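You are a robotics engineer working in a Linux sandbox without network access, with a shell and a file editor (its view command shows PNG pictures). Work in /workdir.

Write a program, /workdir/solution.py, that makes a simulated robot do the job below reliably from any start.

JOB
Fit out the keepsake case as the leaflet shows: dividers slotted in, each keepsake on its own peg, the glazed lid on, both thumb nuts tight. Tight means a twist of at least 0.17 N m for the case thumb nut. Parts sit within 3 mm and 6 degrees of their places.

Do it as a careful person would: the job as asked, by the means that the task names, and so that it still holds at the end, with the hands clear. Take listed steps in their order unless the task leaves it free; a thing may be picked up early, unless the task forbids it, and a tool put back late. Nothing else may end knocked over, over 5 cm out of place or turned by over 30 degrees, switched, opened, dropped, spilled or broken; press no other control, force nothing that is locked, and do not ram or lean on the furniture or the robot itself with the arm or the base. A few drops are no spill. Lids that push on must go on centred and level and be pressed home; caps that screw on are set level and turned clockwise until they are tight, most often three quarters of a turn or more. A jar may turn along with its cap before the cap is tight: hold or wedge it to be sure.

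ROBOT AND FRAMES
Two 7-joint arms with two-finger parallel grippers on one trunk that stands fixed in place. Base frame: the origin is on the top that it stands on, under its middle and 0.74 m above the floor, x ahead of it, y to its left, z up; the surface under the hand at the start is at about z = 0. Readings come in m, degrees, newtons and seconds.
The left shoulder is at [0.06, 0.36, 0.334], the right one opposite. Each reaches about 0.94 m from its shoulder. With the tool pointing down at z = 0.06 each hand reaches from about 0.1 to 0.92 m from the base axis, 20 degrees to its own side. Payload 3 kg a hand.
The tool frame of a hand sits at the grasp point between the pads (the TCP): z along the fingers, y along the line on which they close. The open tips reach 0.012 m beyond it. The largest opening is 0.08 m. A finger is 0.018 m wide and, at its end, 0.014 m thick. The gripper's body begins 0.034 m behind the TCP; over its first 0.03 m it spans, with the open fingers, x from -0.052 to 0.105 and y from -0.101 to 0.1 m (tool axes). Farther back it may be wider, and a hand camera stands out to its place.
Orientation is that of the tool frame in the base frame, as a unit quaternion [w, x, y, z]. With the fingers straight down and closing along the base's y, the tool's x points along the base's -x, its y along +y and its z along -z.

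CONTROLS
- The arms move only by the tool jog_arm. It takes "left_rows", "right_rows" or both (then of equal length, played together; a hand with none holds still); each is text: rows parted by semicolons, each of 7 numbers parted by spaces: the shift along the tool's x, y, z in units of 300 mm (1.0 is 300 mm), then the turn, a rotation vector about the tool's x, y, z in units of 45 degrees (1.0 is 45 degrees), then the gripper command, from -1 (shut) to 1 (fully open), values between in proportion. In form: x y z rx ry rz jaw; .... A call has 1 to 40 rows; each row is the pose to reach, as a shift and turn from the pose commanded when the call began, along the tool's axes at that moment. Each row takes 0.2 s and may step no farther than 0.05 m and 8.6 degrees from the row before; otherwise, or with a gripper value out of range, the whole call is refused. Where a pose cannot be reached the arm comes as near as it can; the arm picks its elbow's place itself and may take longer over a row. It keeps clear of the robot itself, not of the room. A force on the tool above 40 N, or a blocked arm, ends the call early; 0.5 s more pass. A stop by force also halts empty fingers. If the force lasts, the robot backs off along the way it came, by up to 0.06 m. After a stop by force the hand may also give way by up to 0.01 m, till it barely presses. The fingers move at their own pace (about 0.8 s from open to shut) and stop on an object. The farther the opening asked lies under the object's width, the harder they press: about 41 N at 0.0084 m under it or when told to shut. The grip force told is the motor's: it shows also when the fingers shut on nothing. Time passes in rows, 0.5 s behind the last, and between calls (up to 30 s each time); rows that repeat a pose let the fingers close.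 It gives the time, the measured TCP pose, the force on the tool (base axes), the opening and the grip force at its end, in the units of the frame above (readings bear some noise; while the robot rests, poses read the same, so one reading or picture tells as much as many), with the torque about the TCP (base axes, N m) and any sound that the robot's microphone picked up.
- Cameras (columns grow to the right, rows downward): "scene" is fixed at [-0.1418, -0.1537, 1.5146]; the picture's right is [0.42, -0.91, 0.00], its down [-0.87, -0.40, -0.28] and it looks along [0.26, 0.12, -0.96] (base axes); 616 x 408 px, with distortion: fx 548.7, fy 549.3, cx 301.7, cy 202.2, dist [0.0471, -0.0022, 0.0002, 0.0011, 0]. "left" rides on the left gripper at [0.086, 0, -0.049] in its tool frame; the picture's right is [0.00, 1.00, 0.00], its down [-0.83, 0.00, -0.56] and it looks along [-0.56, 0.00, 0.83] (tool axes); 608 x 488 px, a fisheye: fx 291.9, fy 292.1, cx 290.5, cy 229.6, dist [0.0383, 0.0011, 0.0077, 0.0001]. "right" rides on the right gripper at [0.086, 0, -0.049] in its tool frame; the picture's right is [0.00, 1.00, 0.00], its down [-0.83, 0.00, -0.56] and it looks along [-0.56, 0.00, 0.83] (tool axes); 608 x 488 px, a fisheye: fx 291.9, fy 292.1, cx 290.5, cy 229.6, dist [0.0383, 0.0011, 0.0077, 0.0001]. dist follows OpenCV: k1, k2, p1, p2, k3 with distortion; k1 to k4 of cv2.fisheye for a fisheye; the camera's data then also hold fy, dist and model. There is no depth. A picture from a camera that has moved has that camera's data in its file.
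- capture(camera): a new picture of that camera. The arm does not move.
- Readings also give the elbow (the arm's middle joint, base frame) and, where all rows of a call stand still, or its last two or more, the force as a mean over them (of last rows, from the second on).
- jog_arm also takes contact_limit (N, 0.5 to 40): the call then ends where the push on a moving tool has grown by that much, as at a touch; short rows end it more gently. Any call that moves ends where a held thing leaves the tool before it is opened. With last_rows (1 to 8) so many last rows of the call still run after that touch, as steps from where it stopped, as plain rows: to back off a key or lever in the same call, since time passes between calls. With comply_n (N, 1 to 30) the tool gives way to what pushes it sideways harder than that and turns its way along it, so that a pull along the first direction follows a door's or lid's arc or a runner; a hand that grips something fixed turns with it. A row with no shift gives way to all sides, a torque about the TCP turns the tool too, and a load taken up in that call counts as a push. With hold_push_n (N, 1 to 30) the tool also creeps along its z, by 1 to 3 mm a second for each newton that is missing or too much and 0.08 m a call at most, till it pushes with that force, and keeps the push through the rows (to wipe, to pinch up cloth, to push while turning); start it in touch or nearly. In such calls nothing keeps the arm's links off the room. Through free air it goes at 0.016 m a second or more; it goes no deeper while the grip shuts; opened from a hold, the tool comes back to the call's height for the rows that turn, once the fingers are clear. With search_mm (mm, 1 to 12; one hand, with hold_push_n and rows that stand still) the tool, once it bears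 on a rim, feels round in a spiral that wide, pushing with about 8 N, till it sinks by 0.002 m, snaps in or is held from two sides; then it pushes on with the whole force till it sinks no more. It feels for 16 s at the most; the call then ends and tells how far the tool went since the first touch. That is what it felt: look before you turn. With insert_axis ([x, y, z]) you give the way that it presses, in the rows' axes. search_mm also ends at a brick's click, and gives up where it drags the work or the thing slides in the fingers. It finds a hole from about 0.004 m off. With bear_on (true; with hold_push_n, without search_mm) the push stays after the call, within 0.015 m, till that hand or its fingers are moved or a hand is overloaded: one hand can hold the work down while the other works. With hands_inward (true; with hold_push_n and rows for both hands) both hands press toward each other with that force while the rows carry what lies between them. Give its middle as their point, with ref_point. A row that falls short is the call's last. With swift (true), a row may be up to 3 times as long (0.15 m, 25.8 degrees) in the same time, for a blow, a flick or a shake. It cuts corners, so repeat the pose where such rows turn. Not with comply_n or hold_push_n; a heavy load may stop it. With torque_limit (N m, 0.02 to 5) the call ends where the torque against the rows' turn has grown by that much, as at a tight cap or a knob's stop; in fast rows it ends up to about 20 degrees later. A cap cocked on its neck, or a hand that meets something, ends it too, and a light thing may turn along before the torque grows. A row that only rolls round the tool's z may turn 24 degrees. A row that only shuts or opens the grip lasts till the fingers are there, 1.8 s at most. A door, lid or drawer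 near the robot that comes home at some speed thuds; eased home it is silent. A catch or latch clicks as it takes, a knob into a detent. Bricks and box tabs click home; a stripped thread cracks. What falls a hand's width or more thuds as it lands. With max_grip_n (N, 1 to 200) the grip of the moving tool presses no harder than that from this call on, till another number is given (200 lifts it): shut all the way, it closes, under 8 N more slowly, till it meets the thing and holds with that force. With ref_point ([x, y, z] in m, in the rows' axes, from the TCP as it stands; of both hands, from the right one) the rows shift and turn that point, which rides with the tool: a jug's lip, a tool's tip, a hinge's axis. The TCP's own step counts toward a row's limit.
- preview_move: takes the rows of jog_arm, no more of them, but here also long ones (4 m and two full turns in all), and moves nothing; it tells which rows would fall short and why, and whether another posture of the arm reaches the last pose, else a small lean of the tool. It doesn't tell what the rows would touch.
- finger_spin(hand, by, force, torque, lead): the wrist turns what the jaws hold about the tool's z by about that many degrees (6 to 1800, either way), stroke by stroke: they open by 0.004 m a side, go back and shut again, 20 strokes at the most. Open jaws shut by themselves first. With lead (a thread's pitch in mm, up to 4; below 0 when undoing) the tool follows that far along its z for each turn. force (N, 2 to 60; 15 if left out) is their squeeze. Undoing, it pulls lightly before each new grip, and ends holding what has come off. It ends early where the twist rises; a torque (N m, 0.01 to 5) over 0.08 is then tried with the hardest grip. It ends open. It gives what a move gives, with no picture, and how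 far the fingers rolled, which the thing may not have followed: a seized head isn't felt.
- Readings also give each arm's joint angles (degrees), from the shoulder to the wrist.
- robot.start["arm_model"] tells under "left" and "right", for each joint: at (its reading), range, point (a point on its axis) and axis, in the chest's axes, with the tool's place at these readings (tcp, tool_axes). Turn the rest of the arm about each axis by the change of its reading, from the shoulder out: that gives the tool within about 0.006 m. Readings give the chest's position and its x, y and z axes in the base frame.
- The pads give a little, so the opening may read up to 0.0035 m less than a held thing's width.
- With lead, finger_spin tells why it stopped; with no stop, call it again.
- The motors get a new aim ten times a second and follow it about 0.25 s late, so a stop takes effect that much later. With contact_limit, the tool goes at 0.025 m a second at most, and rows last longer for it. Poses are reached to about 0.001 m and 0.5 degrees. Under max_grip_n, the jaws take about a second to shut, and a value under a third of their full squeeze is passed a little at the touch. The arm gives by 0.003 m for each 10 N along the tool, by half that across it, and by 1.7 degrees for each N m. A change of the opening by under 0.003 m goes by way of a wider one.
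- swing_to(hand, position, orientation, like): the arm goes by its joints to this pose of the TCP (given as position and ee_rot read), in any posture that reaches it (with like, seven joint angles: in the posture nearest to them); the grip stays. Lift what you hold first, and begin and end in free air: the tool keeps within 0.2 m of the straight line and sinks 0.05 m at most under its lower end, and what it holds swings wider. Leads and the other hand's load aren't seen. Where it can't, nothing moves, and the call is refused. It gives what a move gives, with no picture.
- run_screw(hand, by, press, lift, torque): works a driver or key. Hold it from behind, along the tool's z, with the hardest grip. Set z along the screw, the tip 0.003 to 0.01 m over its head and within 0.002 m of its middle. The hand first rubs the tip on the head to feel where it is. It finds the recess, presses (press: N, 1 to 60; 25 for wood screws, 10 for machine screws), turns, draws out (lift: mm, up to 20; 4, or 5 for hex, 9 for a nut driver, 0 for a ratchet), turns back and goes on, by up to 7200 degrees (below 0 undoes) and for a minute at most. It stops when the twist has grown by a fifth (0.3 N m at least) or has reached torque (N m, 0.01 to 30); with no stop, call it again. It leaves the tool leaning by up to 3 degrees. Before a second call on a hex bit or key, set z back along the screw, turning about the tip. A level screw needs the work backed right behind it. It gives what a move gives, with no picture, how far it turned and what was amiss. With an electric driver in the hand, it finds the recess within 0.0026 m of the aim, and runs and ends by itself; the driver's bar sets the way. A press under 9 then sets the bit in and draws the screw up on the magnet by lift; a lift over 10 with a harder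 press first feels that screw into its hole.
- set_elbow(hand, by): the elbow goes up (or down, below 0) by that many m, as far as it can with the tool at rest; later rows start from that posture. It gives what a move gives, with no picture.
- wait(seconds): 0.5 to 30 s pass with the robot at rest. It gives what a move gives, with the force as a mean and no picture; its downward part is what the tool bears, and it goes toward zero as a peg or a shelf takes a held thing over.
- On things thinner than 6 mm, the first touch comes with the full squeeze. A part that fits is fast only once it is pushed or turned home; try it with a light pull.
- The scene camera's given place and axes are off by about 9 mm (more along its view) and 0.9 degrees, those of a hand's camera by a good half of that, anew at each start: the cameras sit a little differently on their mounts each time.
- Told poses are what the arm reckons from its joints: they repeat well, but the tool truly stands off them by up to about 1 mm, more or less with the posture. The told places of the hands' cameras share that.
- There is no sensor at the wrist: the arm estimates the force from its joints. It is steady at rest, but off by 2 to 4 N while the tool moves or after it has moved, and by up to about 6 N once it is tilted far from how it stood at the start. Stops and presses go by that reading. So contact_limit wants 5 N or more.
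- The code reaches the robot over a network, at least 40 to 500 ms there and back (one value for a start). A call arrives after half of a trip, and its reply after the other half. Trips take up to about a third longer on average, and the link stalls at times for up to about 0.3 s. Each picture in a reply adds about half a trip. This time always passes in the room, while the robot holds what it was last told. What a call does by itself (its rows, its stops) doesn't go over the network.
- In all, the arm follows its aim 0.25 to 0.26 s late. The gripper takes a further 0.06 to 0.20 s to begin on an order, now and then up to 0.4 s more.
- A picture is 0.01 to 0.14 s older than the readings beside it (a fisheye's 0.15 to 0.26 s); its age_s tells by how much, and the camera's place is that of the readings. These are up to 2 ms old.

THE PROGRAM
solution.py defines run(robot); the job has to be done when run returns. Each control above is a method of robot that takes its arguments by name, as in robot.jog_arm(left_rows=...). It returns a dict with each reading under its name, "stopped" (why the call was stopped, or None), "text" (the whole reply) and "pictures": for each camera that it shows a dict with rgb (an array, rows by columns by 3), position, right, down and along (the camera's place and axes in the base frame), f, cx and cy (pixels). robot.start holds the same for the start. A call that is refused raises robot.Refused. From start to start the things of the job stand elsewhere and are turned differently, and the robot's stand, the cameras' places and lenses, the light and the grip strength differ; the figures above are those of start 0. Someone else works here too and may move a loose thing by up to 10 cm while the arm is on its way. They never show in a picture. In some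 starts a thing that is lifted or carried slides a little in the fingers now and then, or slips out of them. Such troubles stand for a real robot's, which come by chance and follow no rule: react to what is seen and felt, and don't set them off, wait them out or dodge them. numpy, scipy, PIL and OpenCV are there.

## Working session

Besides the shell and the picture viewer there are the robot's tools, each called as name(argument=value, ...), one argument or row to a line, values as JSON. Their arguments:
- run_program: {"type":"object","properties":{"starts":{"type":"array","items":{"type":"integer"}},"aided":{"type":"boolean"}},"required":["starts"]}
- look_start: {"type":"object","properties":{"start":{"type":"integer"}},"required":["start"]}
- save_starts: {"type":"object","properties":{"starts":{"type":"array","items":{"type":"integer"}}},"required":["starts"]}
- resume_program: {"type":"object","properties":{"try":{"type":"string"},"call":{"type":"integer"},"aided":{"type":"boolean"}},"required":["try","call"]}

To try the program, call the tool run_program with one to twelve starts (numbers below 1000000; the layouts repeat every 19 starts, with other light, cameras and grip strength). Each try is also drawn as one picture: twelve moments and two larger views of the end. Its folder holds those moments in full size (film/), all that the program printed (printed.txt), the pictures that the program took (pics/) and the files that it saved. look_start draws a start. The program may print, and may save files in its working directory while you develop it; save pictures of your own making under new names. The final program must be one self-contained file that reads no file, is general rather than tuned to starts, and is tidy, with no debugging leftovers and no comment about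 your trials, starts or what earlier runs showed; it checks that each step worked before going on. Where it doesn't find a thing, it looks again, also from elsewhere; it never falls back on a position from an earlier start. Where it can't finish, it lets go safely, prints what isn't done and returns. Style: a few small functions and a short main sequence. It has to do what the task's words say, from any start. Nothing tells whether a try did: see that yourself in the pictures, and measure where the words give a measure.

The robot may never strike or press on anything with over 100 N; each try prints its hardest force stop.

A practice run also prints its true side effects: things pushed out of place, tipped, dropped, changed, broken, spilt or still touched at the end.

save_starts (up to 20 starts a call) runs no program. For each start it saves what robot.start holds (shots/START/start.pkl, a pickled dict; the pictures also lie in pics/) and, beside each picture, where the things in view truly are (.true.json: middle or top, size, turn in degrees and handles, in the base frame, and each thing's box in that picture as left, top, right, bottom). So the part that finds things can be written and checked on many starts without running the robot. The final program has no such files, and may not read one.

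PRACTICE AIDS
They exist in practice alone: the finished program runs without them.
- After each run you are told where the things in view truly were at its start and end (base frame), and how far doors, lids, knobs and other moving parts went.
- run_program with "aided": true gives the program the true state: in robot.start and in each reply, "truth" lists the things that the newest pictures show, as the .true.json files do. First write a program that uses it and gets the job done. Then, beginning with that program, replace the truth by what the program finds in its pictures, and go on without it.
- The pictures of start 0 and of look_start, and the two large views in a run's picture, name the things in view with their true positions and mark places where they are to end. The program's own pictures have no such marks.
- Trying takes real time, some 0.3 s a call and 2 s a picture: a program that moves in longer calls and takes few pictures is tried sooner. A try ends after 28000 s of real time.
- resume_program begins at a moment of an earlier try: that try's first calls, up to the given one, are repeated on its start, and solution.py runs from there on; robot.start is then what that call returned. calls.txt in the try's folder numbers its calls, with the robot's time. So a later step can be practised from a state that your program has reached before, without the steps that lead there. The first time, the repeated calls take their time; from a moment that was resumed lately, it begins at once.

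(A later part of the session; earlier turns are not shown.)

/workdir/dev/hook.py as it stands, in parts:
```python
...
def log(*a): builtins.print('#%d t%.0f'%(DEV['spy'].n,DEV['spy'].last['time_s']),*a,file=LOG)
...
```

run_program(
  starts=[20,22,23,24,25,26,27,28,18],
  aided=true,
)

```text
start 20: the program ran to its end; ended at 678 s after 413 calls; force stops 0; side effects: none; picture: runs/022_start20/film.png
truly, at the start (base frame, m): keepsake case middle [0.407, 0.215, 0.046], turned -90.0 degrees; long divider middle [0.289, 0.215, 0.022], turned -90.0 degrees; short divider middle [0.242, 0.295, 0.022], turned -90.0 degrees; short divider middle [0.242, 0.135, 0.022], turned -90.0 degrees; short divider middle [0.197, 0.215, 0.022], turned -90.0 degrees; urchin shell middle [0.177, 0.061, 0.02], turned -147.0 degrees; pine cone middle [0.256, -0.163, 0.011], turned -4.0 degrees; thread reel middle [0.336, -0.019, 0.025], turned -112.0 degrees; table bell middle [0.601, -0.055, 0.018], turned 38.0 degrees; bottle cork middle [0.394, -0.127, 0.027], turned -153.0 degrees; toy lighthouse middle [0.462, -0.033, 0.028], turned 38.0 degrees; painted egg middle [0.503, -0.128, 0.026], turned 119.0 degrees; glazed case lid middle [0.347, 0.475, 0.017], turned 0.0 degrees; case thumb nut middle [0.383, -0.037, 0.014], turned 80.0 degrees; case thumb nut middle [0.252, -0.08, 0.014], turned -105.0 degrees; keepsake leaflet middle [0.63, 0.215, 0.133], turned -90.0 degrees
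truly, at the end (base frame, m): keepsake case middle [0.406, 0.215, 0.046], turned -90.0 degrees; long divider middle [0.406, 0.215, 0.03], turned -90.0 degrees; short divider middle [0.24, 0.0, 0.022], turned 150.0 degrees; short divider middle [0.406, 0.153, 0.03], turned 180.0 degrees; short divider middle [0.197, 0.215, 0.022], turned -90.0 degrees; urchin shell middle [0.438, 0.308, 0.028], turned -102.0 degrees; pine cone middle [0.437, 0.246, 0.036], turned 44.0 degrees; thread reel middle [0.336, -0.019, 0.025], turned -112.0 degrees; table bell middle [0.601, -0.055, 0.018], turned 38.0 degrees; bottle cork middle [0.394, -0.127, 0.027], turned -153.0 degrees; toy lighthouse middle [0.462, -0.033, 0.028], turned 38.0 degrees; painted egg middle [0.374, 0.122, 0.034], turned -165.0 degrees; glazed case lid middle [0.347, 0.475, 0.017], turned 0.0 degrees; case thumb nut middle [0.383, -0.037, 0.014], turned 80.0 degrees; case thumb nut middle [0.252, -0.08, 0.014], turned -105.0 degrees
short divider: no hand finds room to get there
short divider: no hand finds room to get there
short divider: no hand finds room to get there
short divider: no hand finds room to get there
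short divider: it does not go in
short divider: it does not go in
The case is fitted out.

start 22: the program crashed; ended at 634 s after 269 calls; force stops 0; side effects: none; picture: runs/022_start22/film.png
truly, at the start (base frame, m): keepsake case middle [0.407, 0.115, 0.046], turned -90.0 degrees; long divider middle [0.289, 0.115, 0.022], turned -90.0 degrees; short divider middle [0.242, 0.195, 0.022], turned -90.0 degrees; short divider middle [0.242, 0.035, 0.022], turned -90.0 degrees; short divider middle [0.197, 0.115, 0.022], turned -90.0 degrees; urchin shell middle [0.508, -0.154, 0.02], turned -78.0 degrees; pine cone middle [0.139, -0.051, 0.019], turned -170.0 degrees; thread reel middle [0.349, -0.228, 0.025], turned 172.0 degrees; table bell middle [0.471, -0.252, 0.022], turned 12.0 degrees; bottle cork middle [0.276, -0.265, 0.018], turned -54.0 degrees; chess pawn middle [0.175, -0.278, 0.019], turned -83.0 degrees; toy lighthouse middle [0.234, -0.059, 0.028], turned -145.0 degrees; painted egg middle [0.12, 0.031, 0.017], turned 102.0 degrees; glazed case lid middle [0.304, 0.354, 0.017], turned 2.0 degrees; case thumb nut middle [0.273, -0.131, 0.014], turned -16.0 degrees; case thumb nut middle [0.157, -0.112, 0.005], turned 94.0 degrees
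truly, at the end (base frame, m): keepsake case middle [0.408, 0.126, 0.046], turned -91.0 degrees; long divider middle [0.289, 0.115, 0.022], turned -90.0 degrees; short divider middle [0.242, 0.195, 0.022], turned -90.0 degrees; short divider middle [0.242, 0.035, 0.022], turned -90.0 degrees; short divider middle [0.197, 0.115, 0.022], turned -90.0 degrees; urchin shell middle [0.508, -0.154, 0.02], turned -78.0 degrees; pine cone middle [0.139, -0.051, 0.019], turned -170.0 degrees; thread reel middle [0.349, -0.228, 0.025], turned 172.0 degrees; table bell middle [0.556, -0.26, 0.018], turned 9.0 degrees; bottle cork middle [0.276, -0.265, 0.018], turned -54.0 degrees; chess pawn middle [0.175, -0.278, 0.019], turned -83.0 degrees; toy lighthouse middle [0.234, -0.059, 0.028], turned -145.0 degrees; painted egg middle [0.12, 0.031, 0.017], turned 102.0 degrees; glazed case lid middle [0.304, 0.354, 0.017], turned 2.0 degrees; case thumb nut middle [0.273, -0.131, 0.014], turned -16.0 degrees; case thumb nut middle [0.409, 0.259, 0.08], turned -142.0 degrees
table bell: the fingers shut on nothing
table bell: the fingers shut on nothing
table bell: the fingers shut on nothing
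lid: it is not where it was
No look from there: no hand finds room to get there
No look from there: no hand finds room to get there
thumb nut: it is not where it was
The case is fitted out.
The hand is not parked: the left hand did not get through
Traceback (most recent call last):
  File "solution.py", line 1237, in retire
    bench.park()
    ~~~~~~~~~~^^
  File "solution.py", line 785, in park
    self.travel(np.array([0.40, 0.55 * self.arm.sign, 0.38, 0, 0, 0]))
    ~~~~~~~~~~~^^^^^^^^^^^^^^^^^^^^^^^^^^^^^^^^^^^^^^^^^^^^^^^^^^^^^^^
  File "solution.py", line 782, in travel
    self.arm.move(*self.route(self.arm, stance))
    ~~~~~~~~~~~~~^^^^^^^^^^^^^^^^^^^^^^^^^^^^^^^
  File "solution.py", line 657, in move
    raise Trouble(f"the {self.side} hand did not get through")
<run_path>.Trouble: the left hand did not get through

During handling of the above exception, another exception occurred:

Traceback (most recent call last):
  File "solution.py", line 1362, in run
    try: globals().get('main',_run)(robot)
         ~~~~~~~~~~~~~~~~~~~~~~~~~~^^^^^^^
  File "solution.py", line 1376, in main
    _run(robot)
    ~~~~^^^^^^^
  File "solution.py", line 1255, in run
    retire(bench)
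    ~~~~~~^^^^^^^
  File "solution.py", line 1239, in retire
    print("The hand is not parked:", trouble)
    ~~~~~^^^^^^^^^^^^^^^^^^^^^^^^^^^^^^^^^^^^
  File "solution.py", line 1270, in print
    if DEV['prints']==DEV.get('patience',99): raise Skip()
                                              ^^^^^^^^^^^^
<run_path>.Skip

start 23: the program ran to its end; ended at 800 s after 452 calls; force stops 0; side effects: kc pawn is still touched; picture: runs/022_start23/film.png
truly, at the start (base frame, m): keepsake case middle [0.4, 0.117, 0.046], turned -90.0 degrees; long divider middle [0.282, 0.117, 0.022], turned -90.0 degrees; short divider middle [0.235, 0.197, 0.022], turned -90.0 degrees; short divider middle [0.236, 0.037, 0.022], turned -90.0 degrees; short divider middle [0.19, 0.117, 0.022], turned -90.0 degrees; urchin shell middle [0.288, -0.12, 0.02], turned -24.0 degrees; pine cone middle [0.226, -0.246, 0.019], turned 101.0 degrees; thread reel middle [0.609, -0.151, 0.016], turned -86.0 degrees; table bell middle [0.267, -0.19, 0.027], turned -67.0 degrees; bottle cork middle [0.497, -0.197, 0.027], turned 5.0 degrees; chess pawn middle [0.126, -0.012, 0.01], turned 109.0 degrees; toy lighthouse middle [0.29, -0.268, 0.011], turned 178.0 degrees; painted egg middle [0.378, -0.262, 0.017], turned -126.0 degrees; glazed case lid middle [0.288, 0.401, 0.017], turned -167.0 degrees; case thumb nut middle [0.089, 0.159, 0.005], turned -178.0 degrees; case thumb nut middle [0.091, -0.114, 0.005], turned 21.0 degrees
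truly, at the end (base frame, m): keepsake case middle [0.4, 0.117, 0.046], turned -90.0 degrees; long divider middle [0.4, 0.117, 0.03], turned -90.0 degrees; short divider middle [0.4, 0.117, 0.03], turned 0.0 degrees; short divider middle [0.4, 0.055, 0.03], turned 0.0 degrees; short divider middle [0.4, 0.179, 0.03], turned -180.0 degrees; urchin shell middle [0.43, 0.211, 0.028], turned 22.0 degrees; thread reel middle [0.609, -0.151, 0.016], turned -86.0 degrees; table bell middle [0.267, -0.19, 0.027], turned -67.0 degrees; bottle cork middle [0.497, -0.197, 0.027], turned 5.0 degrees; chess pawn middle [0.219, -0.08, 0.019], turned 82.0 degrees; painted egg middle [0.378, -0.262, 0.017], turned -126.0 degrees; glazed case lid middle [0.288, 0.401, 0.017], turned -167.0 degrees; case thumb nut middle [0.089, 0.159, 0.005], turned -178.0 degrees; case thumb nut middle [0.091, -0.114, 0.005], turned 21.0 degrees; keepsake project board middle [0.34, 0.117, 0.01], turned -90.0 degrees
urchin shell: it is not where it was
DEV ABORT

start 24: the program ran to its end; ended at 417 s after 166 calls; force stops 0; side effects: none; picture: runs/022_start24/film.png
truly, at the start (base frame, m): keepsake case middle [0.407, 0.115, 0.046], turned -90.0 degrees; long divider middle [0.289, 0.115, 0.022], turned -90.0 degrees; short divider middle [0.242, 0.195, 0.022], turned -90.0 degrees; short divider middle [0.242, 0.035, 0.022], turned -90.0 degrees; short divider middle [0.197, 0.115, 0.022], turned -90.0 degrees; urchin shell middle [0.092, -0.218, 0.011], turned 141.0 degrees; pine cone middle [0.317, -0.075, 0.028], turned -17.0 degrees; thread reel middle [0.214, -0.228, 0.025], turned 88.0 degrees; table bell middle [0.613, -0.175, 0.018], turned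 -93.0 degrees; bottle cork middle [0.518, -0.132, 0.027], turned -21.0 degrees; chess pawn middle [0.127, -0.063, 0.019], turned -146.0 degrees; toy lighthouse middle [0.449, -0.231, 0.028], turned 19.0 degrees; painted egg middle [0.31, -0.271, 0.017], turned 113.0 degrees; glazed case lid middle [0.299, 0.461, 0.017], turned -27.0 degrees; case thumb nut middle [0.161, 0.095, 0.01], turned -24.0 degrees; case thumb nut middle [0.113, 0.144, 0.005], turned -37.0 degrees
truly, at the end (base frame, m): keepsake case middle [0.406, 0.114, 0.046], turned -90.0 degrees; long divider middle [0.289, 0.115, 0.022], turned -90.0 degrees; short divider middle [0.242, 0.195, 0.022], turned -90.0 degrees; short divider middle [0.242, 0.035, 0.022], turned -90.0 degrees; short divider middle [0.197, 0.115, 0.022], turned -90.0 degrees; urchin shell middle [0.092, -0.218, 0.011], turned 141.0 degrees; pine cone middle [0.317, -0.075, 0.028], turned -17.0 degrees; thread reel middle [0.214, -0.228, 0.025], turned 88.0 degrees; table bell middle [0.613, -0.175, 0.018], turned -93.0 degrees; bottle cork middle [0.518, -0.132, 0.027], turned -21.0 degrees; chess pawn middle [0.127, -0.063, 0.019], turned -146.0 degrees; toy lighthouse middle [0.449, -0.231, 0.028], turned 19.0 degrees; painted egg middle [0.31, -0.271, 0.017], turned 113.0 degrees; glazed case lid middle [0.321, 0.361, 0.017], turned 0.0 degrees; case thumb nut middle [0.161, 0.095, 0.01], turned -23.0 degrees; case thumb nut middle [0.405, -0.019, 0.08], turned -97.0 degrees
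lid: it does not go in
No look from there: no hand finds room to get there
No look from there: no hand finds room to get there
The case is fitted out.

start 25: the program ran to its end; ended at 261 s after 144 calls; force stops 0; side effects: kc lid is still touched; picture: runs/022_start25/film.png
truly, at the start (base frame, m): keepsake case middle [0.421, 0.202, 0.046], turned -95.0 degrees; long divider middle [0.289, 0.215, 0.022], turned -90.0 degrees; short divider middle [0.242, 0.295, 0.022], turned -90.0 degrees; short divider middle [0.242, 0.135, 0.022], turned -90.0 degrees; short divider middle [0.197, 0.215, 0.022], turned -90.0 degrees; pine cone middle [0.418, -0.222, 0.019], turned -101.0 degrees; thread reel middle [0.296, 0.041, 0.025], turned 73.0 degrees; table bell middle [0.398, -0.022, 0.027], turned 36.0 degrees; bottle cork middle [0.496, -0.089, 0.027], turned 40.0 degrees; chess pawn middle [0.58, -0.03, 0.019], turned 81.0 degrees; toy lighthouse middle [0.489, -0.042, 0.028], turned -84.0 degrees; glazed case lid middle [0.3, 0.557, 0.017], turned 5.0 degrees; case thumb nut middle [0.288, -0.141, 0.011], turned 120.0 degrees; keepsake leaflet middle [0.63, 0.215, 0.133], turned -90.0 degrees; keepsake project board middle [0.347, 0.215, 0.01], turned -90.0 degrees
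truly, at the end (base frame, m): keepsake case middle [0.423, 0.205, 0.046], turned -94.0 degrees; long divider middle [0.289, 0.215, 0.022], turned -90.0 degrees; short divider middle [0.242, 0.295, 0.022], turned -90.0 degrees; short divider middle [0.242, 0.135, 0.022], turned -90.0 degrees; short divider middle [0.197, 0.215, 0.022], turned -90.0 degrees; urchin shell middle [0.461, 0.296, 0.028], turned -27.0 degrees; pine cone middle [0.418, -0.222, 0.019], turned -101.0 degrees; thread reel middle [0.296, 0.041, 0.025], turned 73.0 degrees; table bell middle [0.398, -0.022, 0.027], turned 36.0 degrees; bottle cork middle [0.496, -0.089, 0.027], turned 40.0 degrees; chess pawn middle [0.58, -0.03, 0.019], turned 81.0 degrees; toy lighthouse middle [0.489, -0.042, 0.028], turned -84.0 degrees; glazed case lid middle [0.397, 0.484, 0.372], turned -1.0 degrees; case thumb nut middle [0.288, -0.142, 0.011], turned 120.0 degrees
lid: it does not go in
The hand does not come free: no hand finds room to get there
lid: no hand finds room to get there
The hand does not come free: no hand finds room to get there
thumb nut: no hand finds room to get there
The hand does not come free: no hand finds room to get there
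thumb nut: no hand finds room to get there
The hand does not come free: no hand finds room to get there
The case is fitted out.
The hand does not come free: no hand finds room to get there

start 26: the program ran to its end; ended at 802 s after 423 calls; force stops 0; side effects: none; picture: runs/022_start26/film.png
truly, at the start (base frame, m): keepsake case middle [0.407, 0.215, 0.046], turned -90.0 degrees; long divider middle [0.289, 0.215, 0.022], turned -90.0 degrees; short divider middle [0.242, 0.295, 0.022], turned -90.0 degrees; short divider middle [0.242, 0.135, 0.022], turned -90.0 degrees; short divider middle [0.197, 0.215, 0.022], turned -90.0 degrees; urchin shell middle [0.589, -0.084, 0.011], turned -168.0 degrees; pine cone middle [0.265, -0.128, 0.028], turned 176.0 degrees; thread reel middle [0.127, -0.027, 0.013], turned -101.0 degrees; table bell middle [0.247, -0.172, 0.018], turned -100.0 degrees; bottle cork middle [0.185, -0.133, 0.027], turned -91.0 degrees; chess pawn middle [0.22, 0.035, 0.028], turned 51.0 degrees; toy lighthouse middle [0.515, -0.119, 0.028], turned 159.0 degrees; painted egg middle [0.152, 0.25, 0.017], turned -76.0 degrees; glazed case lid middle [0.386, 0.544, 0.017], turned -64.0 degrees; case thumb nut middle [0.118, -0.113, 0.005], turned -60.0 degrees; case thumb nut middle [0.09, 0.214, 0.005], turned -16.0 degrees
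truly, at the end (base frame, m): keepsake case middle [0.407, 0.216, 0.046], turned -90.0 degrees; long divider middle [0.289, 0.215, 0.022], turned -90.0 degrees; short divider middle [0.242, 0.295, 0.022], turned -90.0 degrees; short divider middle [0.242, 0.135, 0.022], turned -90.0 degrees; short divider middle [0.197, 0.215, 0.022], turned -90.0 degrees; urchin shell middle [0.438, 0.309, 0.028], turned -158.0 degrees; pine cone middle [0.265, -0.128, 0.028], turned 176.0 degrees; thread reel middle [0.438, 0.185, 0.033], turned 70.0 degrees; table bell middle [0.247, -0.172, 0.018], turned -100.0 degrees; bottle cork middle [0.185, -0.133, 0.027], turned -91.0 degrees; chess pawn middle [0.376, 0.247, 0.036], turned 83.0 degrees; toy lighthouse middle [0.376, 0.186, 0.036], turned -143.0 degrees; painted egg middle [0.152, 0.25, 0.017], turned -76.0 degrees; glazed case lid middle [0.386, 0.544, 0.017], turned -64.0 degrees; case thumb nut middle [0.118, -0.113, 0.005], turned -60.0 degrees; case thumb nut middle [0.09, 0.214, 0.005], turned -16.0 degrees
urchin shell: it does not go in
painted egg: the right hand did not get through
painted egg: no hand finds room to get there
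DEV ABORT

start 27: the program ran to its end; ended at 800 s after 464 calls; force stops 0; side effects: none; picture: runs/022_start27/film.png
truly, at the start (base frame, m): keepsake case middle [0.407, 0.065, 0.046], turned -90.0 degrees; long divider middle [0.289, 0.065, 0.022], turned -90.0 degrees; short divider middle [0.242, 0.145, 0.022], turned -90.0 degrees; short divider middle [0.242, -0.015, 0.022], turned -90.0 degrees; short divider middle [0.197, 0.065, 0.022], turned -90.0 degrees; urchin shell middle [0.2, -0.111, 0.02], turned 27.0 degrees; pine cone middle [0.117, -0.07, 0.019], turned -99.0 degrees; thread reel middle [0.272, -0.33, 0.013], turned 170.0 degrees; table bell middle [0.285, -0.132, 0.027], turned -70.0 degrees; bottle cork middle [0.435, -0.331, 0.018], turned -148.0 degrees; chess pawn middle [0.374, -0.196, 0.028], turned -130.0 degrees; toy lighthouse middle [0.553, -0.254, 0.011], turned 87.0 degrees; painted egg middle [0.42, -0.14, 0.026], turned 24.0 degrees; glazed case lid middle [0.317, 0.34, 0.017], turned -15.0 degrees; case thumb nut middle [0.156, -0.206, 0.005], turned -138.0 degrees; case thumb nut middle [0.438, -0.207, 0.014], turned 57.0 degrees
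truly, at the end (base frame, m): keepsake case middle [0.407, 0.065, 0.046], turned -90.0 degrees; long divider middle [0.407, 0.065, 0.03], turned -90.0 degrees; short divider middle [0.407, 0.002, 0.03], turned 0.0 degrees; short divider middle [0.407, 0.065, 0.03], turned 0.0 degrees; short divider middle [0.407, 0.127, 0.03], turned 0.0 degrees; urchin shell middle [0.2, -0.111, 0.02], turned 27.0 degrees; pine cone middle [0.117, -0.07, 0.019], turned -99.0 degrees; table bell middle [0.285, -0.132, 0.027], turned -70.0 degrees; bottle cork middle [0.435, -0.331, 0.018], turned -148.0 degrees; chess pawn middle [0.374, -0.196, 0.028], turned -130.0 degrees; toy lighthouse middle [0.479, -0.181, 0.028], turned 173.0 degrees; painted egg middle [0.42, -0.14, 0.026], turned 24.0 degrees; glazed case lid middle [0.317, 0.34, 0.017], turned -15.0 degrees; case thumb nut middle [0.156, -0.206, 0.005], turned -138.0 degrees; case thumb nut middle [0.438, -0.207, 0.014], turned 57.0 degrees; keepsake leaflet middle [0.63, 0.065, 0.133], turned -90.0 degrees
long divider: it does not go in
long divider: it does not go in
DEV ABORT

start 28: the program ran to its end; ended at 281 s after 207 calls; force stops 0; side effects: none; picture: runs/022_start28/film.png
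truly, at the start (base frame, m): keepsake case middle [0.407, 0.215, 0.046], turned -90.0 degrees; long divider middle [0.289, 0.215, 0.022], turned -90.0 degrees; short divider middle [0.242, 0.295, 0.022], turned -90.0 degrees; short divider middle [0.242, 0.135, 0.022], turned -90.0 degrees; short divider middle [0.197, 0.215, 0.022], turned -90.0 degrees; urchin shell middle [0.269, -0.13, 0.02], turned 120.0 degrees; pine cone middle [0.2, 0.028, 0.028], turned 160.0 degrees; thread reel middle [0.11, 0.07, 0.016], turned 63.0 degrees; table bell middle [0.597, -0.126, 0.018], turned -60.0 degrees; bottle cork middle [0.148, -0.033, 0.013], turned -103.0 degrees; chess pawn middle [0.3, 0.037, 0.028], turned -153.0 degrees; toy lighthouse middle [0.341, -0.073, 0.028], turned 108.0 degrees; painted egg middle [0.13, 0.175, 0.017], turned 74.0 degrees; glazed case lid middle [0.367, 0.503, 0.017], turned -176.0 degrees; case thumb nut middle [0.338, -0.125, 0.014], turned -109.0 degrees; case thumb nut middle [0.411, -0.118, 0.014], turned -114.0 degrees
truly, at the end (base frame, m): keepsake case middle [0.407, 0.215, 0.046], turned -90.0 degrees; long divider middle [0.289, 0.215, 0.022], turned -90.0 degrees; short divider middle [0.242, 0.295, 0.022], turned -90.0 degrees; short divider middle [0.242, 0.135, 0.022], turned -90.0 degrees; short divider middle [0.197, 0.215, 0.022], turned -90.0 degrees; urchin shell middle [0.269, -0.13, 0.02], turned 120.0 degrees; pine cone middle [0.2, 0.028, 0.028], turned 160.0 degrees; thread reel middle [0.11, 0.07, 0.016], turned 63.0 degrees; table bell middle [0.597, -0.126, 0.018], turned -60.0 degrees; bottle cork middle [0.148, -0.033, 0.013], turned -103.0 degrees; chess pawn middle [0.3, 0.037, 0.028], turned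 -153.0 degrees; toy lighthouse middle [0.341, -0.073, 0.028], turned 108.0 degrees; painted egg middle [0.13, 0.175, 0.017], turned 74.0 degrees; glazed case lid middle [0.367, 0.503, 0.017], turned -176.0 degrees; case thumb nut middle [0.338, -0.125, 0.014], turned -109.0 degrees; case thumb nut middle [0.411, -0.118, 0.014], turned -114.0 degrees
long divider: the fingers shut on nothing
long divider: the fingers shut on nothing
long divider: the fingers shut on nothing
short divider: no hand finds room to get there
short divider: no hand finds room to get there
short divider: no hand finds room to get there
The hand does not come free: the right hand did not get through
No look from there: no hand finds room to get there
No look from there: no hand finds room to get there
No look from there: no hand finds room to get there
The hand does not come free: the right hand did not get through
No look from there: no hand finds room to get there
No look from there: no hand finds room to get there
No look from there: no hand finds room to get there
The hand does not come free: the right hand did not get through
No look from there: no hand finds room to get there
No look from there: no hand finds room to get there
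No look from there: no hand finds room to get there
The hand does not come free: the right hand did not get through
No look from there: no hand finds room to get there
No look from there: no hand finds room to get there
No look from there: no hand finds room to get there
The hand does not come free: the right hand did not get through
No look from there: no hand finds room to get there
No look from there: no hand finds room to get there
No look from there: no hand finds room to get there
The hand does not come free: the right hand did not get through
No look from there: no hand finds room to get there
No look from there: no hand finds room to get there
No look from there: no hand finds room to get there
The hand does not come free: the right hand did not get through
The case is fitted out.
The hand is not parked: the right hand did not get through

start 18: the program ran to its end; ended at 696 s after 345 calls; force stops 0; side effects: none; picture: runs/022_start18/film.png
truly, at the start (base frame, m): keepsake case middle [0.407, 0.015, 0.046], turned -90.0 degrees; long divider middle [0.289, 0.015, 0.022], turned -90.0 degrees; short divider middle [0.242, 0.095, 0.022], turned -90.0 degrees; short divider middle [0.242, -0.065, 0.022], turned -90.0 degrees; short divider middle [0.197, 0.015, 0.022], turned -90.0 degrees; urchin shell middle [0.397, -0.173, 0.02], turned 55.0 degrees; pine cone middle [0.536, -0.261, 0.019], turned -138.0 degrees; thread reel middle [0.503, -0.171, 0.025], turned -41.0 degrees; table bell middle [0.474, -0.321, 0.027], turned 122.0 degrees; bottle cork middle [0.24, -0.214, 0.027], turned 128.0 degrees; chess pawn middle [0.108, -0.04, 0.019], turned 151.0 degrees; toy lighthouse middle [0.254, -0.384, 0.019], turned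 -68.0 degrees; painted egg middle [0.219, -0.158, 0.026], turned 116.0 degrees; glazed case lid middle [0.356, 0.344, 0.017], turned -6.0 degrees; case thumb nut middle [0.097, -0.185, 0.005], turned 57.0 degrees; case thumb nut middle [0.091, -0.116, 0.005], turned -68.0 degrees
truly, at the end (base frame, m): keepsake case middle [0.402, 0.014, 0.046], turned -91.0 degrees; long divider middle [0.289, 0.015, 0.022], turned -90.0 degrees; short divider middle [0.242, 0.095, 0.022], turned -90.0 degrees; short divider middle [0.242, -0.065, 0.022], turned -90.0 degrees; short divider middle [0.197, 0.015, 0.022], turned -90.0 degrees; urchin shell middle [0.435, 0.106, 0.028], turned 143.0 degrees; pine cone middle [0.536, -0.261, 0.019], turned -138.0 degrees; thread reel middle [0.503, -0.171, 0.025], turned -41.0 degrees; table bell middle [0.474, -0.321, 0.027], turned 122.0 degrees; bottle cork middle [0.24, -0.214, 0.027], turned 128.0 degrees; chess pawn middle [0.108, -0.04, 0.019], turned 151.0 degrees; toy lighthouse middle [0.254, -0.384, 0.019], turned -68.0 degrees; painted egg middle [0.369, -0.079, 0.034], turned -175.0 degrees; glazed case lid middle [0.361, 0.26, 0.017], turned -180.0 degrees; case thumb nut middle [0.097, -0.185, 0.005], turned 57.0 degrees; case thumb nut middle [0.399, -0.119, 0.08], turned -50.0 degrees
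No look from there: no hand finds room to get there
urchin shell: no hand finds room to get there
lid: it is not where it was
lid: it does not go in
lid: it is not where it was
The case is fitted out.
```

```bash
cd /workdir/runs; awk 'NR%5==1' /tmp/mon.log; cat > /workdir/dev/lg.sh <<'E'
#!/bin/bash
# lg.sh RUN [width]
grep -v ' preview \| search ' /workdir/runs/$1/log.txt | cut -d'|' -f1 | sed 's/, / /g' | cut -c1-${2:-170}
E
chmod +x /workdir/dev/lg.sh; /workdir/dev/lg.sh 022_start28 | head -40; grep -h 'BAD\|NONE' 022*/log.txt | grep search | cut -d'|' -f1 | cut -c1-150
```

```text
18:42:55 321 3663 load 1.09 procs 0
18:47:55 1323 2661 load 1.89 procs 0
18:52:56 1469 2514 load 5.74 procs 0
18:57:56 1393 2590 load 0.62 procs 0
19:02:56 1191 2793 load 0.56 procs 0
19:07:56 1035 2949 load 0.59 procs 0
19:12:56 921 3063 load 0.30 procs 0
19:17:57 466 3517 load 0.25 procs 0
#0 t0 layout 9 [0 1 2 3 8 9 10 11]
#32 t37 calibrate right mount [3.6 5.6 -10.8 0.5 -0.4 0.2] case [407.2 214.6 9.0 -90.7 0.0 0.0] 
#62 t77 calibrate left mount [1.5 -2.5 -6.9 0.2 0.1 -0.2] case [406.0 214.3 9.0 -89.9 0.0 0.0] 
#62 t77 make_out mat [346.5 214.1 -0.1 -179.9 -0.0 -0.0] case [406.2 214.4 9.0 -89.9 0.0 0.0] 
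#62 t77 ===== long divider cpu 81
#65 t121 approach right [240.8 215.8 33.8 90.1 -0.0 0.0] direct True 
#74 t131 close_in BAD at [243.0 200.0 21.0] err [-46.5 -15.2 -0.9] tilt 0/0 
#77 t136 take TROUBLE the fingers shut on nothing 0.79/214 0.79/214 0.76/417 0.75/203 0.77/595 0.80/178
#77 t136 PRINT long divider: the fingers shut on nothing
#93 t154 look_closer BAD at [243.0 204.0 22.0] err [-46.2 -10.7 -0.5] tilt 0/0 doubtful False 
#95 t161 approach right [243.0 221.3 34.5 89.2 -0.0 0.0] direct True 
#104 t171 close_in BAD at [242.0 205.0 21.0] err [-46.7 -10.4 -0.6] tilt 0/0 
#107 t176 take TROUBLE the fingers shut on nothing 0.72/214 0.72/214 0.71/418 0.72/204 0.71/597 0.73/179
#107 t176 PRINT long divider: the fingers shut on nothing
#123 t194 look_closer BAD at [243.0 204.0 21.0] err [-46.4 -10.8 -0.6] tilt 0/0 doubtful False 
#125 t201 approach right [242.9 221.2 34.4 89.2 0.0 0.0] direct True 
#134 t211 close_in BAD at [242.0 204.0 21.0] err [-46.6 -11.5 -0.6] tilt 0/0 
#137 t216 take TROUBLE the fingers shut on nothing 0.71/214 0.71/214 0.69/418 0.69/204 0.68/598 0.62/177
#137 t216 PRINT long divider: the fingers shut on nothing
#137 t216 SKIP long divider
#139 t218 ===== short divider cpu 95
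#141 t218 approach TROUBLE no hand finds room to get there 
#141 t218 take TROUBLE no hand finds room to get there 
#141 t218 PRINT short divider: no hand finds room to get there
#156 t237 look_closer at [198.0 215.0 22.0] err [0.6 0.0 -0.3] tilt 0/0 doubtful False 
#158 t237 approach TROUBLE no hand finds room to get there 
#158 t237 take TROUBLE no hand finds room to get there 
#158 t237 PRINT short divider: no hand finds room to get there
#172 t259 look_closer at [198.0 215.0 22.0] err [0.6 0.1 -0.3] tilt 0/0 doubtful False 
#174 t259 approach TROUBLE no hand finds room to get there 
#174 t259 take TROUBLE no hand finds room to get there 
#174 t259 PRINT short divider: no hand finds room to get there
#174 t259 SKIP short divider
#176 t264 jog_arm  None ['right hand out of reach approached as far as the arm can: row 2 (row 2: the arm would meet the other arm; short by 0.008 m and 0.0 degrees)']
#176 t264 PRINT The hand does not come free: the right hand did not get through
#176 t264 ===== short divider cpu 103
#177 t264 PRINT No look from there: no hand finds room to get there
#178 t264 PRINT No look from there: no hand finds room to get there
#179 t264 PRINT No look from there: no hand finds room to get there
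#179 t264 SKIP short divider
#61 t70 search pine cone BAD at [534.0, -258.0, 9.0] err [-2.4, 3.1, -9.5] tilt 88/0 
#61 t70 search toy lighthouse NONE [([0.254, -0.384, 0.019], 0)] 
#91 t138 search toy lighthouse BAD at [569.0, 232.0, 11.0] err [314.8, 615.8, -7.6] tilt 96/0 
#210 t348 search lid NONE [([0.356, 0.344, 0.017], 0)] 
#61 t89 search table bell BAD at [156.0, -114.0, 18.0] err [-315.3, 138.4, -3.7] tilt 0/22 
#61 t89 search thumb nut BAD at [470.0, -246.0, 14.0] err [197.2, -115.4, -0.0] tilt 0/0 
#89 t167 search table bell BAD at [158.0, -112.0, 20.0] err [-313.5, 140.1, -2.0] tilt 6/22 
#118 t219 search table bell BAD at [157.0, -111.0, 18.0] err [-314.4, 141.0, -4.2] tilt 0/22 
#163 t308 search lid NONE [([0.304, 0.354, 0.017], 0)] 
#192 t352 search thumb nut BAD at [557.0, -262.0, 3.0] err [284.4, -130.6, -11.1] tilt 178/0 
#206 t378 search thumb nut NONE [([0.273, -0.131, 0.014], 0), ([0.157, -0.112, 0.005], 0)] 
#61 t69 search thumb nut BAD at [160.0, 94.0, 5.0] err [-0.7, -0.8, -4.5] tilt 0/24 
#123 t192 search lid NONE [([0.321, 0.361, 0.017], 0)] 
#62 t77 search long divider BAD at [241.0, 199.0, 21.0] err [-48.2, -16.2, -1.2] tilt 0/0 
#62 t77 search short divider BAD at [289.0, 153.0, 22.0] err [46.7, 17.8, -0.0] tilt 0/0 
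#62 t77 search short divider BAD at [291.0, 272.0, 22.0] err [49.5, -23.0, 0.1] tilt 0/0 
#93 t154 search long divider BAD at [243.0, 204.0, 22.0] err [-46.2, -10.7, -0.5] tilt 0/0 
#123 t194 search long divider BAD at [243.0, 204.0, 21.0] err [-46.4, -10.8, -0.6] tilt 0/0 
```

```bash
cd /workdir/dev; ./lg.sh 022_start20 150 | cut -d' ' -f1,3- | sed 's/ $//' | grep -v 'take TROUBLE\|calibrate\|make_out'
```

```text
#0 layout 1 [0 1 2 3 4 5 11]
#62 ===== long divider cpu 78
#65 approach right [289.5 231.2 34.3 89.9 -0.0 -0.0] direct True
#74 close_in at [289.0 215.0 21.0] err [-0.1 0.4 -1.2] tilt 0/0
#77 take width 3.4 in hand [-17.3 -0.1 -26.6 -179.7 0.1 0.1]
#81 look_at_load change [0.1 -0.1 0.0 -0.5 0.0 -0.1] at [408.0 214.0 80.0] err [-0.3 0.3 -2.1] tilt 0/0
#81 take_aim goal [406.9 232.0 43.7 90.0 0.1 -0.0] case [406.9 214.8 9.0 -90.2] [0.407 0.215 0.046]
#83 lower left -1.7 lag [-0.4 0.4 -1.7 0.1] F [0.9 -1.5 1.2 0.22 -0.03 -0.02]
#89 check_seat at [407.0 215.0 30.0] err [-0.1 -0.2 0.0] tilt 0/0 fit [-0.0 -0.5 -1.5 0.0 0.0 0.0]
#89 ===== short divider cpu 81
#91 approach TROUBLE no hand finds room to get there
#91 PRINT short divider: no hand finds room to get there
#106 look_closer at [197.0 216.0 22.0] err [0.0 0.5 -0.0] tilt 0/0 doubtful False
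#108 approach TROUBLE no hand finds room to get there
#108 PRINT short divider: no hand finds room to get there
#123 look_closer at [197.0 215.0 22.0] err [-0.1 0.4 0.1] tilt 0/0 doubtful False
#125 approach TROUBLE no hand finds room to get there
#125 PRINT short divider: no hand finds room to get there
#125 SKIP short divider
#127 ===== short divider cpu 87
#129 approach right [242.1 156.8 34.4 89.9 -0.0 0.0] direct True
#138 close_in at [242.0 135.0 22.0] err [-0.1 0.3 -0.3] tilt 0/0
#141 take width 3.1 in hand [-22.0 0.0 -26.6 179.9 -0.2 -0.0]
#145 look_at_load change [0.5 0.0 -0.0 -0.1 -0.0 0.0] at [406.0 153.0 80.0] err [-0.7 -0.0 -0.4] tilt 0/0
#145 take_aim goal [429.2 152.4 43.1 0.2 -0.2 0.2] case [407.0 215.0 9.0 -90.0] [0.407 0.215 0.046]
#147 lower left 0.1 lag [0.0 0.5 0.1 0.1] F [-1.4 -0.2 6.2 0.04 -0.03 0.31]
#153 check_seat at [407.0 153.0 30.0] err [-0.0 -0.0 0.0] tilt 0/0 fit [0.0 0.5 0.2 -0.1 -0.0 -0.0]
#153 ===== short divider cpu 89
#155 approach TROUBLE no hand finds room to get there
#155 PRINT short divider: no hand finds room to get there
#170 look_closer at [242.0 295.0 22.0] err [-0.3 0.4 -0.4] tilt 0/0 doubtful False
#173 approach right [241.7 273.4 34.6 269.9 0.0 0.0] direct True
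#182 close_in at [242.0 295.0 21.0] err [-0.2 0.2 -0.6] tilt 0/0
#185 take width 3.4 in hand [-21.5 -0.0 -26.2 -0.1 -0.0 -0.2]
#189 look_at_load change [-0.3 0.0 -0.0 0.1 0.0 0.0] at [407.0 215.0 79.0] err [0.3 -0.4 2.2] tilt 0/3
#189 take_aim goal [385.0 215.7 43.2 180.0 -0.2 0.3] case [406.8 215.8 9.0 -90.0] [0.407 0.215 0.046]
#191 lower left 20.2 lag [0.6 -0.0 20.2 0.0] F [2.3 -3.1 -0.1 0.45 0.28 0.32]
#191 goes_in MISS
#192 PRINT short divider: it does not go in
#197 lower left 2.3 lag [-1.0 0.9 2.3 -0.0] F [0.2 -0.9 11.4 0.08 -0.16 0.23]
#200 set_down BAD at [240.0 0.0 22.0] err [43.0 -215.0 0.0] tilt 0/0
#204 TRUTH-CHANGE short divider [0.197 0.215 0.022] -> [0.239 0.001 0.022] tilt 0
#213 look_closer at [239.0 1.0 22.0] err [0.2 0.0 -0.1] tilt 0/0 doubtful False
#215 approach right [220.2 12.1 34.9 149.9 0.0 -0.0] direct True
#224 close_in at [239.0 1.0 22.0] err [0.0 -0.1 -0.3] tilt 0/0
#227 take width 3.4 in hand [-21.6 -0.1 -25.8 179.9 -0.1 0.3]
#231 look_at_load change [0.1 -0.0 -0.0 -0.1 0.0 0.0] at [407.0 216.0 79.0] err [0.1 -0.1 0.1] tilt 0/0
#231 take_aim goal [384.3 216.5 43.0 180.1 -0.2 0.4] case [406.0 216.5 9.0 -90.2] [0.406 0.216 0.046]
#233 lower left 27.4 lag [-0.4 -0.1 27.4 0.0] F [0.5 -2.3 -0.1 0.28 0.08 -0.01]
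#233 goes_in MISS
#234 PRINT short divider: it does not go in
#234 SKIP short divider
#239 lower left 3.5 lag [-0.3 -0.2 3.5 -0.3] F [0.6 -1.4 -0.1 0.16 -0.13 0.16]
#242 set_down BAD at [240.0 0.0 22.0] err [43.0 -215.0 0.1] tilt 0/0
#242 ===== urchin shell cpu 101
#245 approach left [176.0 61.2 30.3 -90.0 -0.0 0.0] direct True
#247 TRUTH-CHANGE short divider [0.197 0.215 0.022] -> [0.24 0.0 0.022] tilt 0
#254 close_in at [177.0 62.0 20.0] err [0.4 0.5 -0.0] tilt 0/0
#257 take width 28.6 in hand [-0.9 0.1 -22.3 90.0 -0.2 -0.0]
#261 look_at_load change [-0.0 -0.0 0.0 -0.0 0.0 0.0] at [437.0 309.0 78.0] err [-0.1 0.3 -0.2] tilt 6/11
#261 take_aim goal [436.6 306.6 38.2 -45.3 -0.2 6.8] case [406.4 215.7 9.0 -90.4] [0.406 0.216 0.046]
#263 lower left 2.0 lag [-0.4 -0.2 2.0 0.2] F [0.6 -0.4 2.2 0.01 0.18 0.03]
#269 check_seat at [438.0 309.0 28.0] err [-0.1 -0.5 0.0] tilt 0/0 fit [-1.3 -0.5 0.6 0.0 -1.1 0.3]
#269 ===== pine cone cpu 105
#285 look_closer at [256.0 -162.0 11.0] err [0.5 0.7 -0.4] tilt 102/103 doubtful False
#288 approach left [256.4 -163.9 13.3 -92.9 3.0 -0.0] direct False
#297 close_in at [256.0 -162.0 10.0] err [-0.1 0.7 -0.7] tilt 102/103
#300 take width 24.7 in hand [-20.0 0.0 -0.4 161.4 79.5 161.8]
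#303 lower left -0.3 lag [0.2 -0.3 -0.3 -0.2] F [-1.0 -1.3 2.8 0.08 -0.15 -0.11]
#306 set_down BAD at [360.0 -220.0 13.0] err [104.0 -57.0 2.3] tilt 90/103
#310 TRUTH-CHANGE pine cone [0.256 -0.163 0.011] -> [0.361 -0.223 0.011] tilt 103
#318 look_closer at [361.0 -222.0 10.0] err [0.3 1.2 -0.7] tilt 102/103 doubtful False
#322 approach right [363.8 -226.1 16.1 120.1 -30.0 -0.0] direct False
#331 close_in at [361.0 -222.0 12.0] err [-0.0 1.4 0.7] tilt 105/103
#334 take width 24.7 in hand [19.1 -0.0 -12.5 -177.5 72.9 2.4]
#337 lower left 1.9 lag [0.1 0.0 1.9 -0.0] F [1.7 0.2 -1.1 -0.1 0.15 0.27]
#340 set_down BAD at [200.0 -200.0 20.0] err [-161.0 23.0 8.7] tilt 15/103
#345 TRUTH-CHANGE pine cone [0.361 -0.223 0.011] -> [0.204 -0.198 0.019] tilt 0
#353 look_closer at [205.0 -198.0 17.0] err [1.1 0.5 -1.6] tilt 0/0 doubtful False
#355 approach left [205.1 -197.5 23.9 -120.0 0.0 0.0] direct True
#364 close_in at [205.0 -197.0 17.0] err [1.0 0.7 -1.6] tilt 0/0
#367 take width 24.5 in hand [0.1 -0.0 -25.6 120.2 0.0 0.1]
#371 look_at_load change [0.0 -0.0 -0.0 -0.0 0.0 0.0] at [438.0 246.0 84.0] err [-0.1 0.0 -0.8] tilt 0/0
#371 take_aim goal [437.0 246.5 42.4 -30.6 -0.2 0.2] case [406.7 215.7 9.0 -90.3] [0.406 0.216 0.046]
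#373 lower left -0.4 lag [0.4 -0.1 -0.4 -0.3] F [-1.7 -1.1 2.3 0.24 0.05 0.05]
#379 check_seat at [438.0 247.0 36.0] err [0.9 0.5 -0.5] tilt 0/0 fit [-0.3 -0.9 -0.1 0.0 0.6 -0.4]
#379 ===== painted egg cpu 144
#381 approach left [502.2 -128.9 35.2 -120.0 -0.0 0.0] direct True
#390 close_in at [504.0 -127.0 26.0] err [1.0 1.3 0.0] tilt 0/0
#393 take width 24.7 in hand [-0.6 0.1 -26.6 120.0 -0.2 -0.0]
#397 look_at_load change [0.0 -0.0 0.0 0.0 0.0 0.0] at [375.0 123.0 83.0] err [-1.6 1.3 -0.7] tilt 3/4
#397 take_aim goal [375.2 123.6 43.4 -45.3 -3.0 -2.1] case [407.2 215.5 9.0 -90.4] [0.406 0.216 0.046]
#399 lower left 5.7 lag [0.3 0.2 5.7 -0.1] F [-0.3 -1.0 -1.3 0.16 -0.08 0.04]
#399 goes_in MISS
#404 look_at_load change [0.0 -0.0 0.0 0.0 0.0 0.0] at [375.0 123.0 84.0] err [-1.7 0.7 -0.6] tilt 3/3
#404 take_aim goal [375.0 123.6 43.6 -45.3 -3.0 -2.1] case [407.0 215.7 9.0 -90.4] [0.406 0.216 0.046]
#406 lower left 1.1 lag [0.5 0.3 1.1 0.1] F [0.5 -1.0 2.5 0.1 0.12 0.06]
#412 check_seat at [375.0 123.0 34.0] err [1.4 0.9 0.5] tilt 0/0 fit [-0.8 -1.4 1.5 -0.0 1.2 1.0]
#412 PRINT The case is fitted out.
#413 END cpu 150 rss 217 MB
```

```bash
cd /workdir/dev; cat > lg.sh <<'E'
#!/bin/bash
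# lg.sh RUN [width]
grep -v ' preview \| search \|take TROUBLE\|approach TROUBLE\|calibrate\|make_out' /workdir/runs/$1/log.txt | cut -d'|' -f1 | sed 's/, / /g; s/\.0\b//g; s/ $//' | cut -d' ' -f1,3- | cut -c1-${2:-150}
E
grep preview ../runs/022_start20/log.txt | cut -c1-220 | head -5; ./lg.sh 022_start27 | sed -n '2,200p' | grep -v 'check_seat\|approach right.*True'
```

```text
#90 t148 preview right hand would fall short: row 7, 8, 9, 10 (row 7: the arm would meet the other arm; short by 0.008 m and 0.0 degrees; another posture of the arm reaches the 
#91 t148 preview right hand would fall short: row 19, 20, 21, 22 (row 19: the arm would meet the other arm; short by 0.001 m and 29.0 degrees; another posture of the arm reaches
#102 t159 preview right hand would fall short: row 16 (row 16: the arm would meet the other arm; short by 0.002 m and 185.0 degrees; another posture of the arm reaches the last p
#107 t166 preview right hand would fall short: row 4, 5, 6, 7 (row 4: the arm would meet the other arm; short by 0.009 m and 5.0 degrees; another posture of the arm reaches the l
#108 t166 preview right hand would fall short: row 17, 18, 19, 20, 21, 22 (row 17: the arm would meet the other arm; short by 0.0 m and 50.0 degrees; another posture of the arm r
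#61 ===== long divider cpu 75
#63 approach left [289.8 45.8 33.7 -90.2 -0 0] direct True
#72 close_in at [288 65 21] err [-0.5 0.1 -0.7] tilt 0/0
#75 take width 3.3 in hand [-17.7 -0 -25.7 -0.1 0 -0.1]
#79 look_at_load change [0.5 -0.2 -0.1 -0.2 -0 0.1] at [408 63 80] err [-0.4 0.8 -1.1] tilt 0/0
#79 take_aim goal [407.3 48.1 42.7 -90 -0.1 -0] case [406.6 64.9 9 -90.3] [0.407 0.065 0.046]
#81 lower left 21.4 lag [0.2 1.3 21.4 0.1] F [-0.6 1.5 -1.7 0.32 0.11 0.02]
#81 goes_in MISS
#82 PRINT long divider: it does not go in
#87 lower left 1.3 lag [-0 -0.4 1.3 0.1] F [-1.5 0.6 5.4 0.19 -0.19 0.19]
#90 set_down BAD at [300 -180 22] err [-108 -242 -59] tilt 0/0
#94 TRUTH-CHANGE long divider [0.408 0.062 0.081] -> [0.3 -0.18 0.022] tilt 0
#102 look_closer at [300 -181 22] err [-0.2 -0.6 -0.4] tilt 0/0 doubtful False
#104 approach left [285.1 -189 34.6 -150.1 -0 -0] direct True
#113 close_in at [300 -180 21] err [0.2 -0.4 -0.8] tilt 0/0
#116 take width 3.3 in hand [-17 -0.1 -26.2 0.2 0 -0.1]
#120 look_at_load change [-0.5 -0.1 -0.2 -0.5 -0 0] at [407 65 80] err [0.1 0.9 -1.4] tilt 0/0
#120 take_aim goal [407.2 47.8 43.4 -90 -0.1 0] case [406.6 64.5 9 -90.3] [0.407 0.065 0.046]
#122 lower left 40.5 lag [0.8 -0.6 40.5 -0.3] F [-1.8 1 0.9 -0.02 -0.19 0.07]
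#122 goes_in MISS
#123 PRINT long divider: it does not go in
#128 lower left 1.1 lag [0.2 -0.3 1.1 0.3] F [-0.5 2.4 5.5 0.05 0.08 0.03]
#131 set_down BAD at [300 -180 22] err [-107 -244 -59] tilt 0/0
#135 TRUTH-CHANGE long divider [0.407 0.064 0.081] -> [0.3 -0.181 0.022] tilt 0
#144 look_closer at [300 -181 22] err [-0.2 0.2 -0.3] tilt 0/0 doubtful False
#146 approach left [285.1 -189.3 34.7 -150.1 0 0] direct True
#155 close_in at [300 -181 21] err [-0.1 0.2 -0.7] tilt 0/0
#158 take width 3.3 in hand [-17.5 -0.1 -25.8 -0 0.1 -0.2]
#162 look_at_load change [-0.5 -0.2 -0.2 -0.4 -0 0.1] at [406 65 79] err [-0.6 0.8 -0.4] tilt 0/0
#162 take_aim goal [407.4 48.3 43.1 -90 -0.2 0] case [406.8 64.7 9 -90.3] [0.407 0.065 0.046]
#164 lower left -0.9 lag [-0.3 -0.8 -0.9 -0] F [-0.1 2.2 1.7 0.03 0.02 0.01]
#170 ===== short divider cpu 89
#172 approach left [196.8 41.8 35.3 -89.7 -0 -0] direct True
#181 close_in at [197 65 22] err [-0.5 -0.4 -0.2] tilt 0/0
#184 take width 3.1 in hand [-22.7 0 -26.5 0.1 0 0.1]
#188 look_at_load change [-0.8 -0.1 -0 -0.4 0 0] at [406 126 80] err [-0 0.1 -0.4] tilt 0/0
#188 take_aim goal [430.4 127.2 43.4 -0 -0.1 -0.2] case [406.5 64.5 9 -90.2] [0.407 0.065 0.046]
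#190 lower left 0.1 lag [-0.2 -0.3 0.1 -0.1] F [-1.8 0.2 0.1 0.08 -0.17 0.15]
#196 ===== short divider cpu 90
#198 approach left [242.2 122.3 35.4 -90.1 -0 -0] direct True
#207 close_in at [242 145 22] err [-0.4 -0.1 0] tilt 0/0
#210 take width 3.1 in hand [-21.6 0 -26.3 -0.2 -0.1 -0.1]
#214 look_at_load change [-0.6 -0.2 -0 -0.1 0 0.1] at [406 3 80] err [0 0.1 -0.2] tilt 0/0
#214 take_aim goal [429.5 2.7 43 0.1 -0.1 0.2] case [407.2 63.9 9 -90.1] [0.407 0.065 0.046]
#216 lower left 0.2 lag [0.5 -0.3 0.2 -0.1] F [-2.3 3.4 8.6 -0.12 0.12 0.22]
#222 ===== short divider cpu 92
#224 approach left [241.6 -38.4 35.3 -90.3 -0 -0] direct True
#233 close_in at [242 -15 22] err [-0.4 -0.2 -0.1] tilt 0/0
#236 take width 3.1 in hand [-22.1 0 -26.2 -0.1 -0.2 -0]
#240 look_at_load change [-0.6 -0.2 -0 -0.1 0 -0] at [406 64 81] err [-0.2 0.2 -0.5] tilt 0/0
#240 take_aim goal [429.6 64.9 43.2 -0 -0.1 0.2] case [406.9 64.4 9 -90.2] [0.407 0.065 0.046]
#242 lower left -0.1 lag [-0.2 0 -0.1 -0.1] F [-3.5 0.7 5.9 0.09 -0.26 0.22]
#248 ===== thread reel cpu 94
#279 look_closer at [272 -331 12] err [-0.4 -1.4 -1.2] tilt 91/90 doubtful False
#288 approach left [270.4 -339 14.5 -99.4 -6 0] direct False
#297 close_in at [271 -331 12] err [-0.6 -1.2 -0.8] tilt 92/90
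#300 take width 24.9 in hand [-23.4 0 -0 143.4 80.9 143.9]
#303 lower left 0.2 lag [-0.9 0 0.2 0.3] F [-1 -0.7 -0.1 0.3 -0.09 0.18]
#306 set_down BAD at [480 -180 22] err [208 150 9.3] tilt 91/90
#310 TRUTH-CHANGE thread reel [0.272 -0.33 0.013] -> [0.48 -0.179 0.022] tilt 90
#319 look_closer at [480 -179 21] err [-0.2 0.3 -0.7] tilt 89/90 doubtful False
#323 approach right [473.5 -189.9 24.2 60.6 -15 -0] direct False
#332 close_in at [481 -178 21] err [0.9 0.7 -1.3] tilt 88/90
#335 take width 25.1 in hand [26 -0.1 -10.2 -166.4 74.3 13.4]
#338 lower left 1.6 lag [0.2 0.9 1.6 -0.1] F [3 4.3 5.8 0.11 0.39 -0.43]
#341 set_down BAD at [220 -240 27] err [-260 -61 5.2] tilt 11/90
#346 TRUTH-CHANGE thread reel [0.48 -0.179 0.022] -> [0.22 -0.237 0.025] tilt 0
#356 look_closer at [219 -237 25] err [-0.5 -0.1 -0.5] tilt 0/0 doubtful False
#358 approach left [219.5 -237.1 41.5 -150 -0 -0] direct True
#367 close_in at [219 -237 24] err [-0.9 -0.3 -0.7] tilt 0/0
#370 take width 24.9 in hand [-0 -0.1 -33 150 0.1 0.2]
#374 look_at_load change [0 -0 -0 -0 0 0] at [438 33 82] err [0.8 0.1 -0.6] tilt 0/0
#374 take_aim goal [437.9 33.8 49.6 -0.1 -0.2 0.4] case [406.8 64.4 9 -90.1] [0.407 0.065 0.046]
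#376 lower left -0.4 lag [0.7 0 -0.4 -0.3] F [-0.4 2.6 0.3 -0.07 -0.06 0.19]
#382 ===== toy lighthouse cpu 130
#396 look_closer at [553 -255 10] err [0.2 -1.2 -0.6] tilt 92/92 doubtful False
#398 approach right [557.3 -255.2 13.2 1 3 -0] direct False
#407 close_in at [553 -255 11] err [-0.1 -1.1 -0] tilt 92/92
#410 take width 20.5 in hand [-23.3 -0.1 -3.3 89.5 85 89.2]
#413 lower left -0.4 lag [0.3 0.6 -0.4 -0.2] F [0 -1 2.5 0.26 0 0.16]
#416 set_down BAD at [300 60 21] err [-253 314 10.3] tilt 89/92
#420 TRUTH-CHANGE toy lighthouse [0.553 -0.254 0.011] -> [0.3 0.062 0.02] tilt 92
#429 look_closer at [301 61 19] err [1.1 -0.7 -0.6] tilt 92/92 doubtful False
#438 approach left [293.6 61.4 25.3 -0.8 -30 -0] direct False
#447 close_in at [299 61 22] err [-1.4 -0.5 1.5] tilt 87/92
#450 take width 20.5 in hand [20.3 0.1 -17.5 178.6 62.2 -1.4]
#458 lower left 5.4 lag [0 0.2 5.4 0.6] F [-1.5 3.8 1.5 -0.11 -0.28 -0.27]
#461 set_down BAD at [480 -180 28] err [180 -242 8.5] tilt 2/92
#464 END cpu 167 rss 217 MB
```

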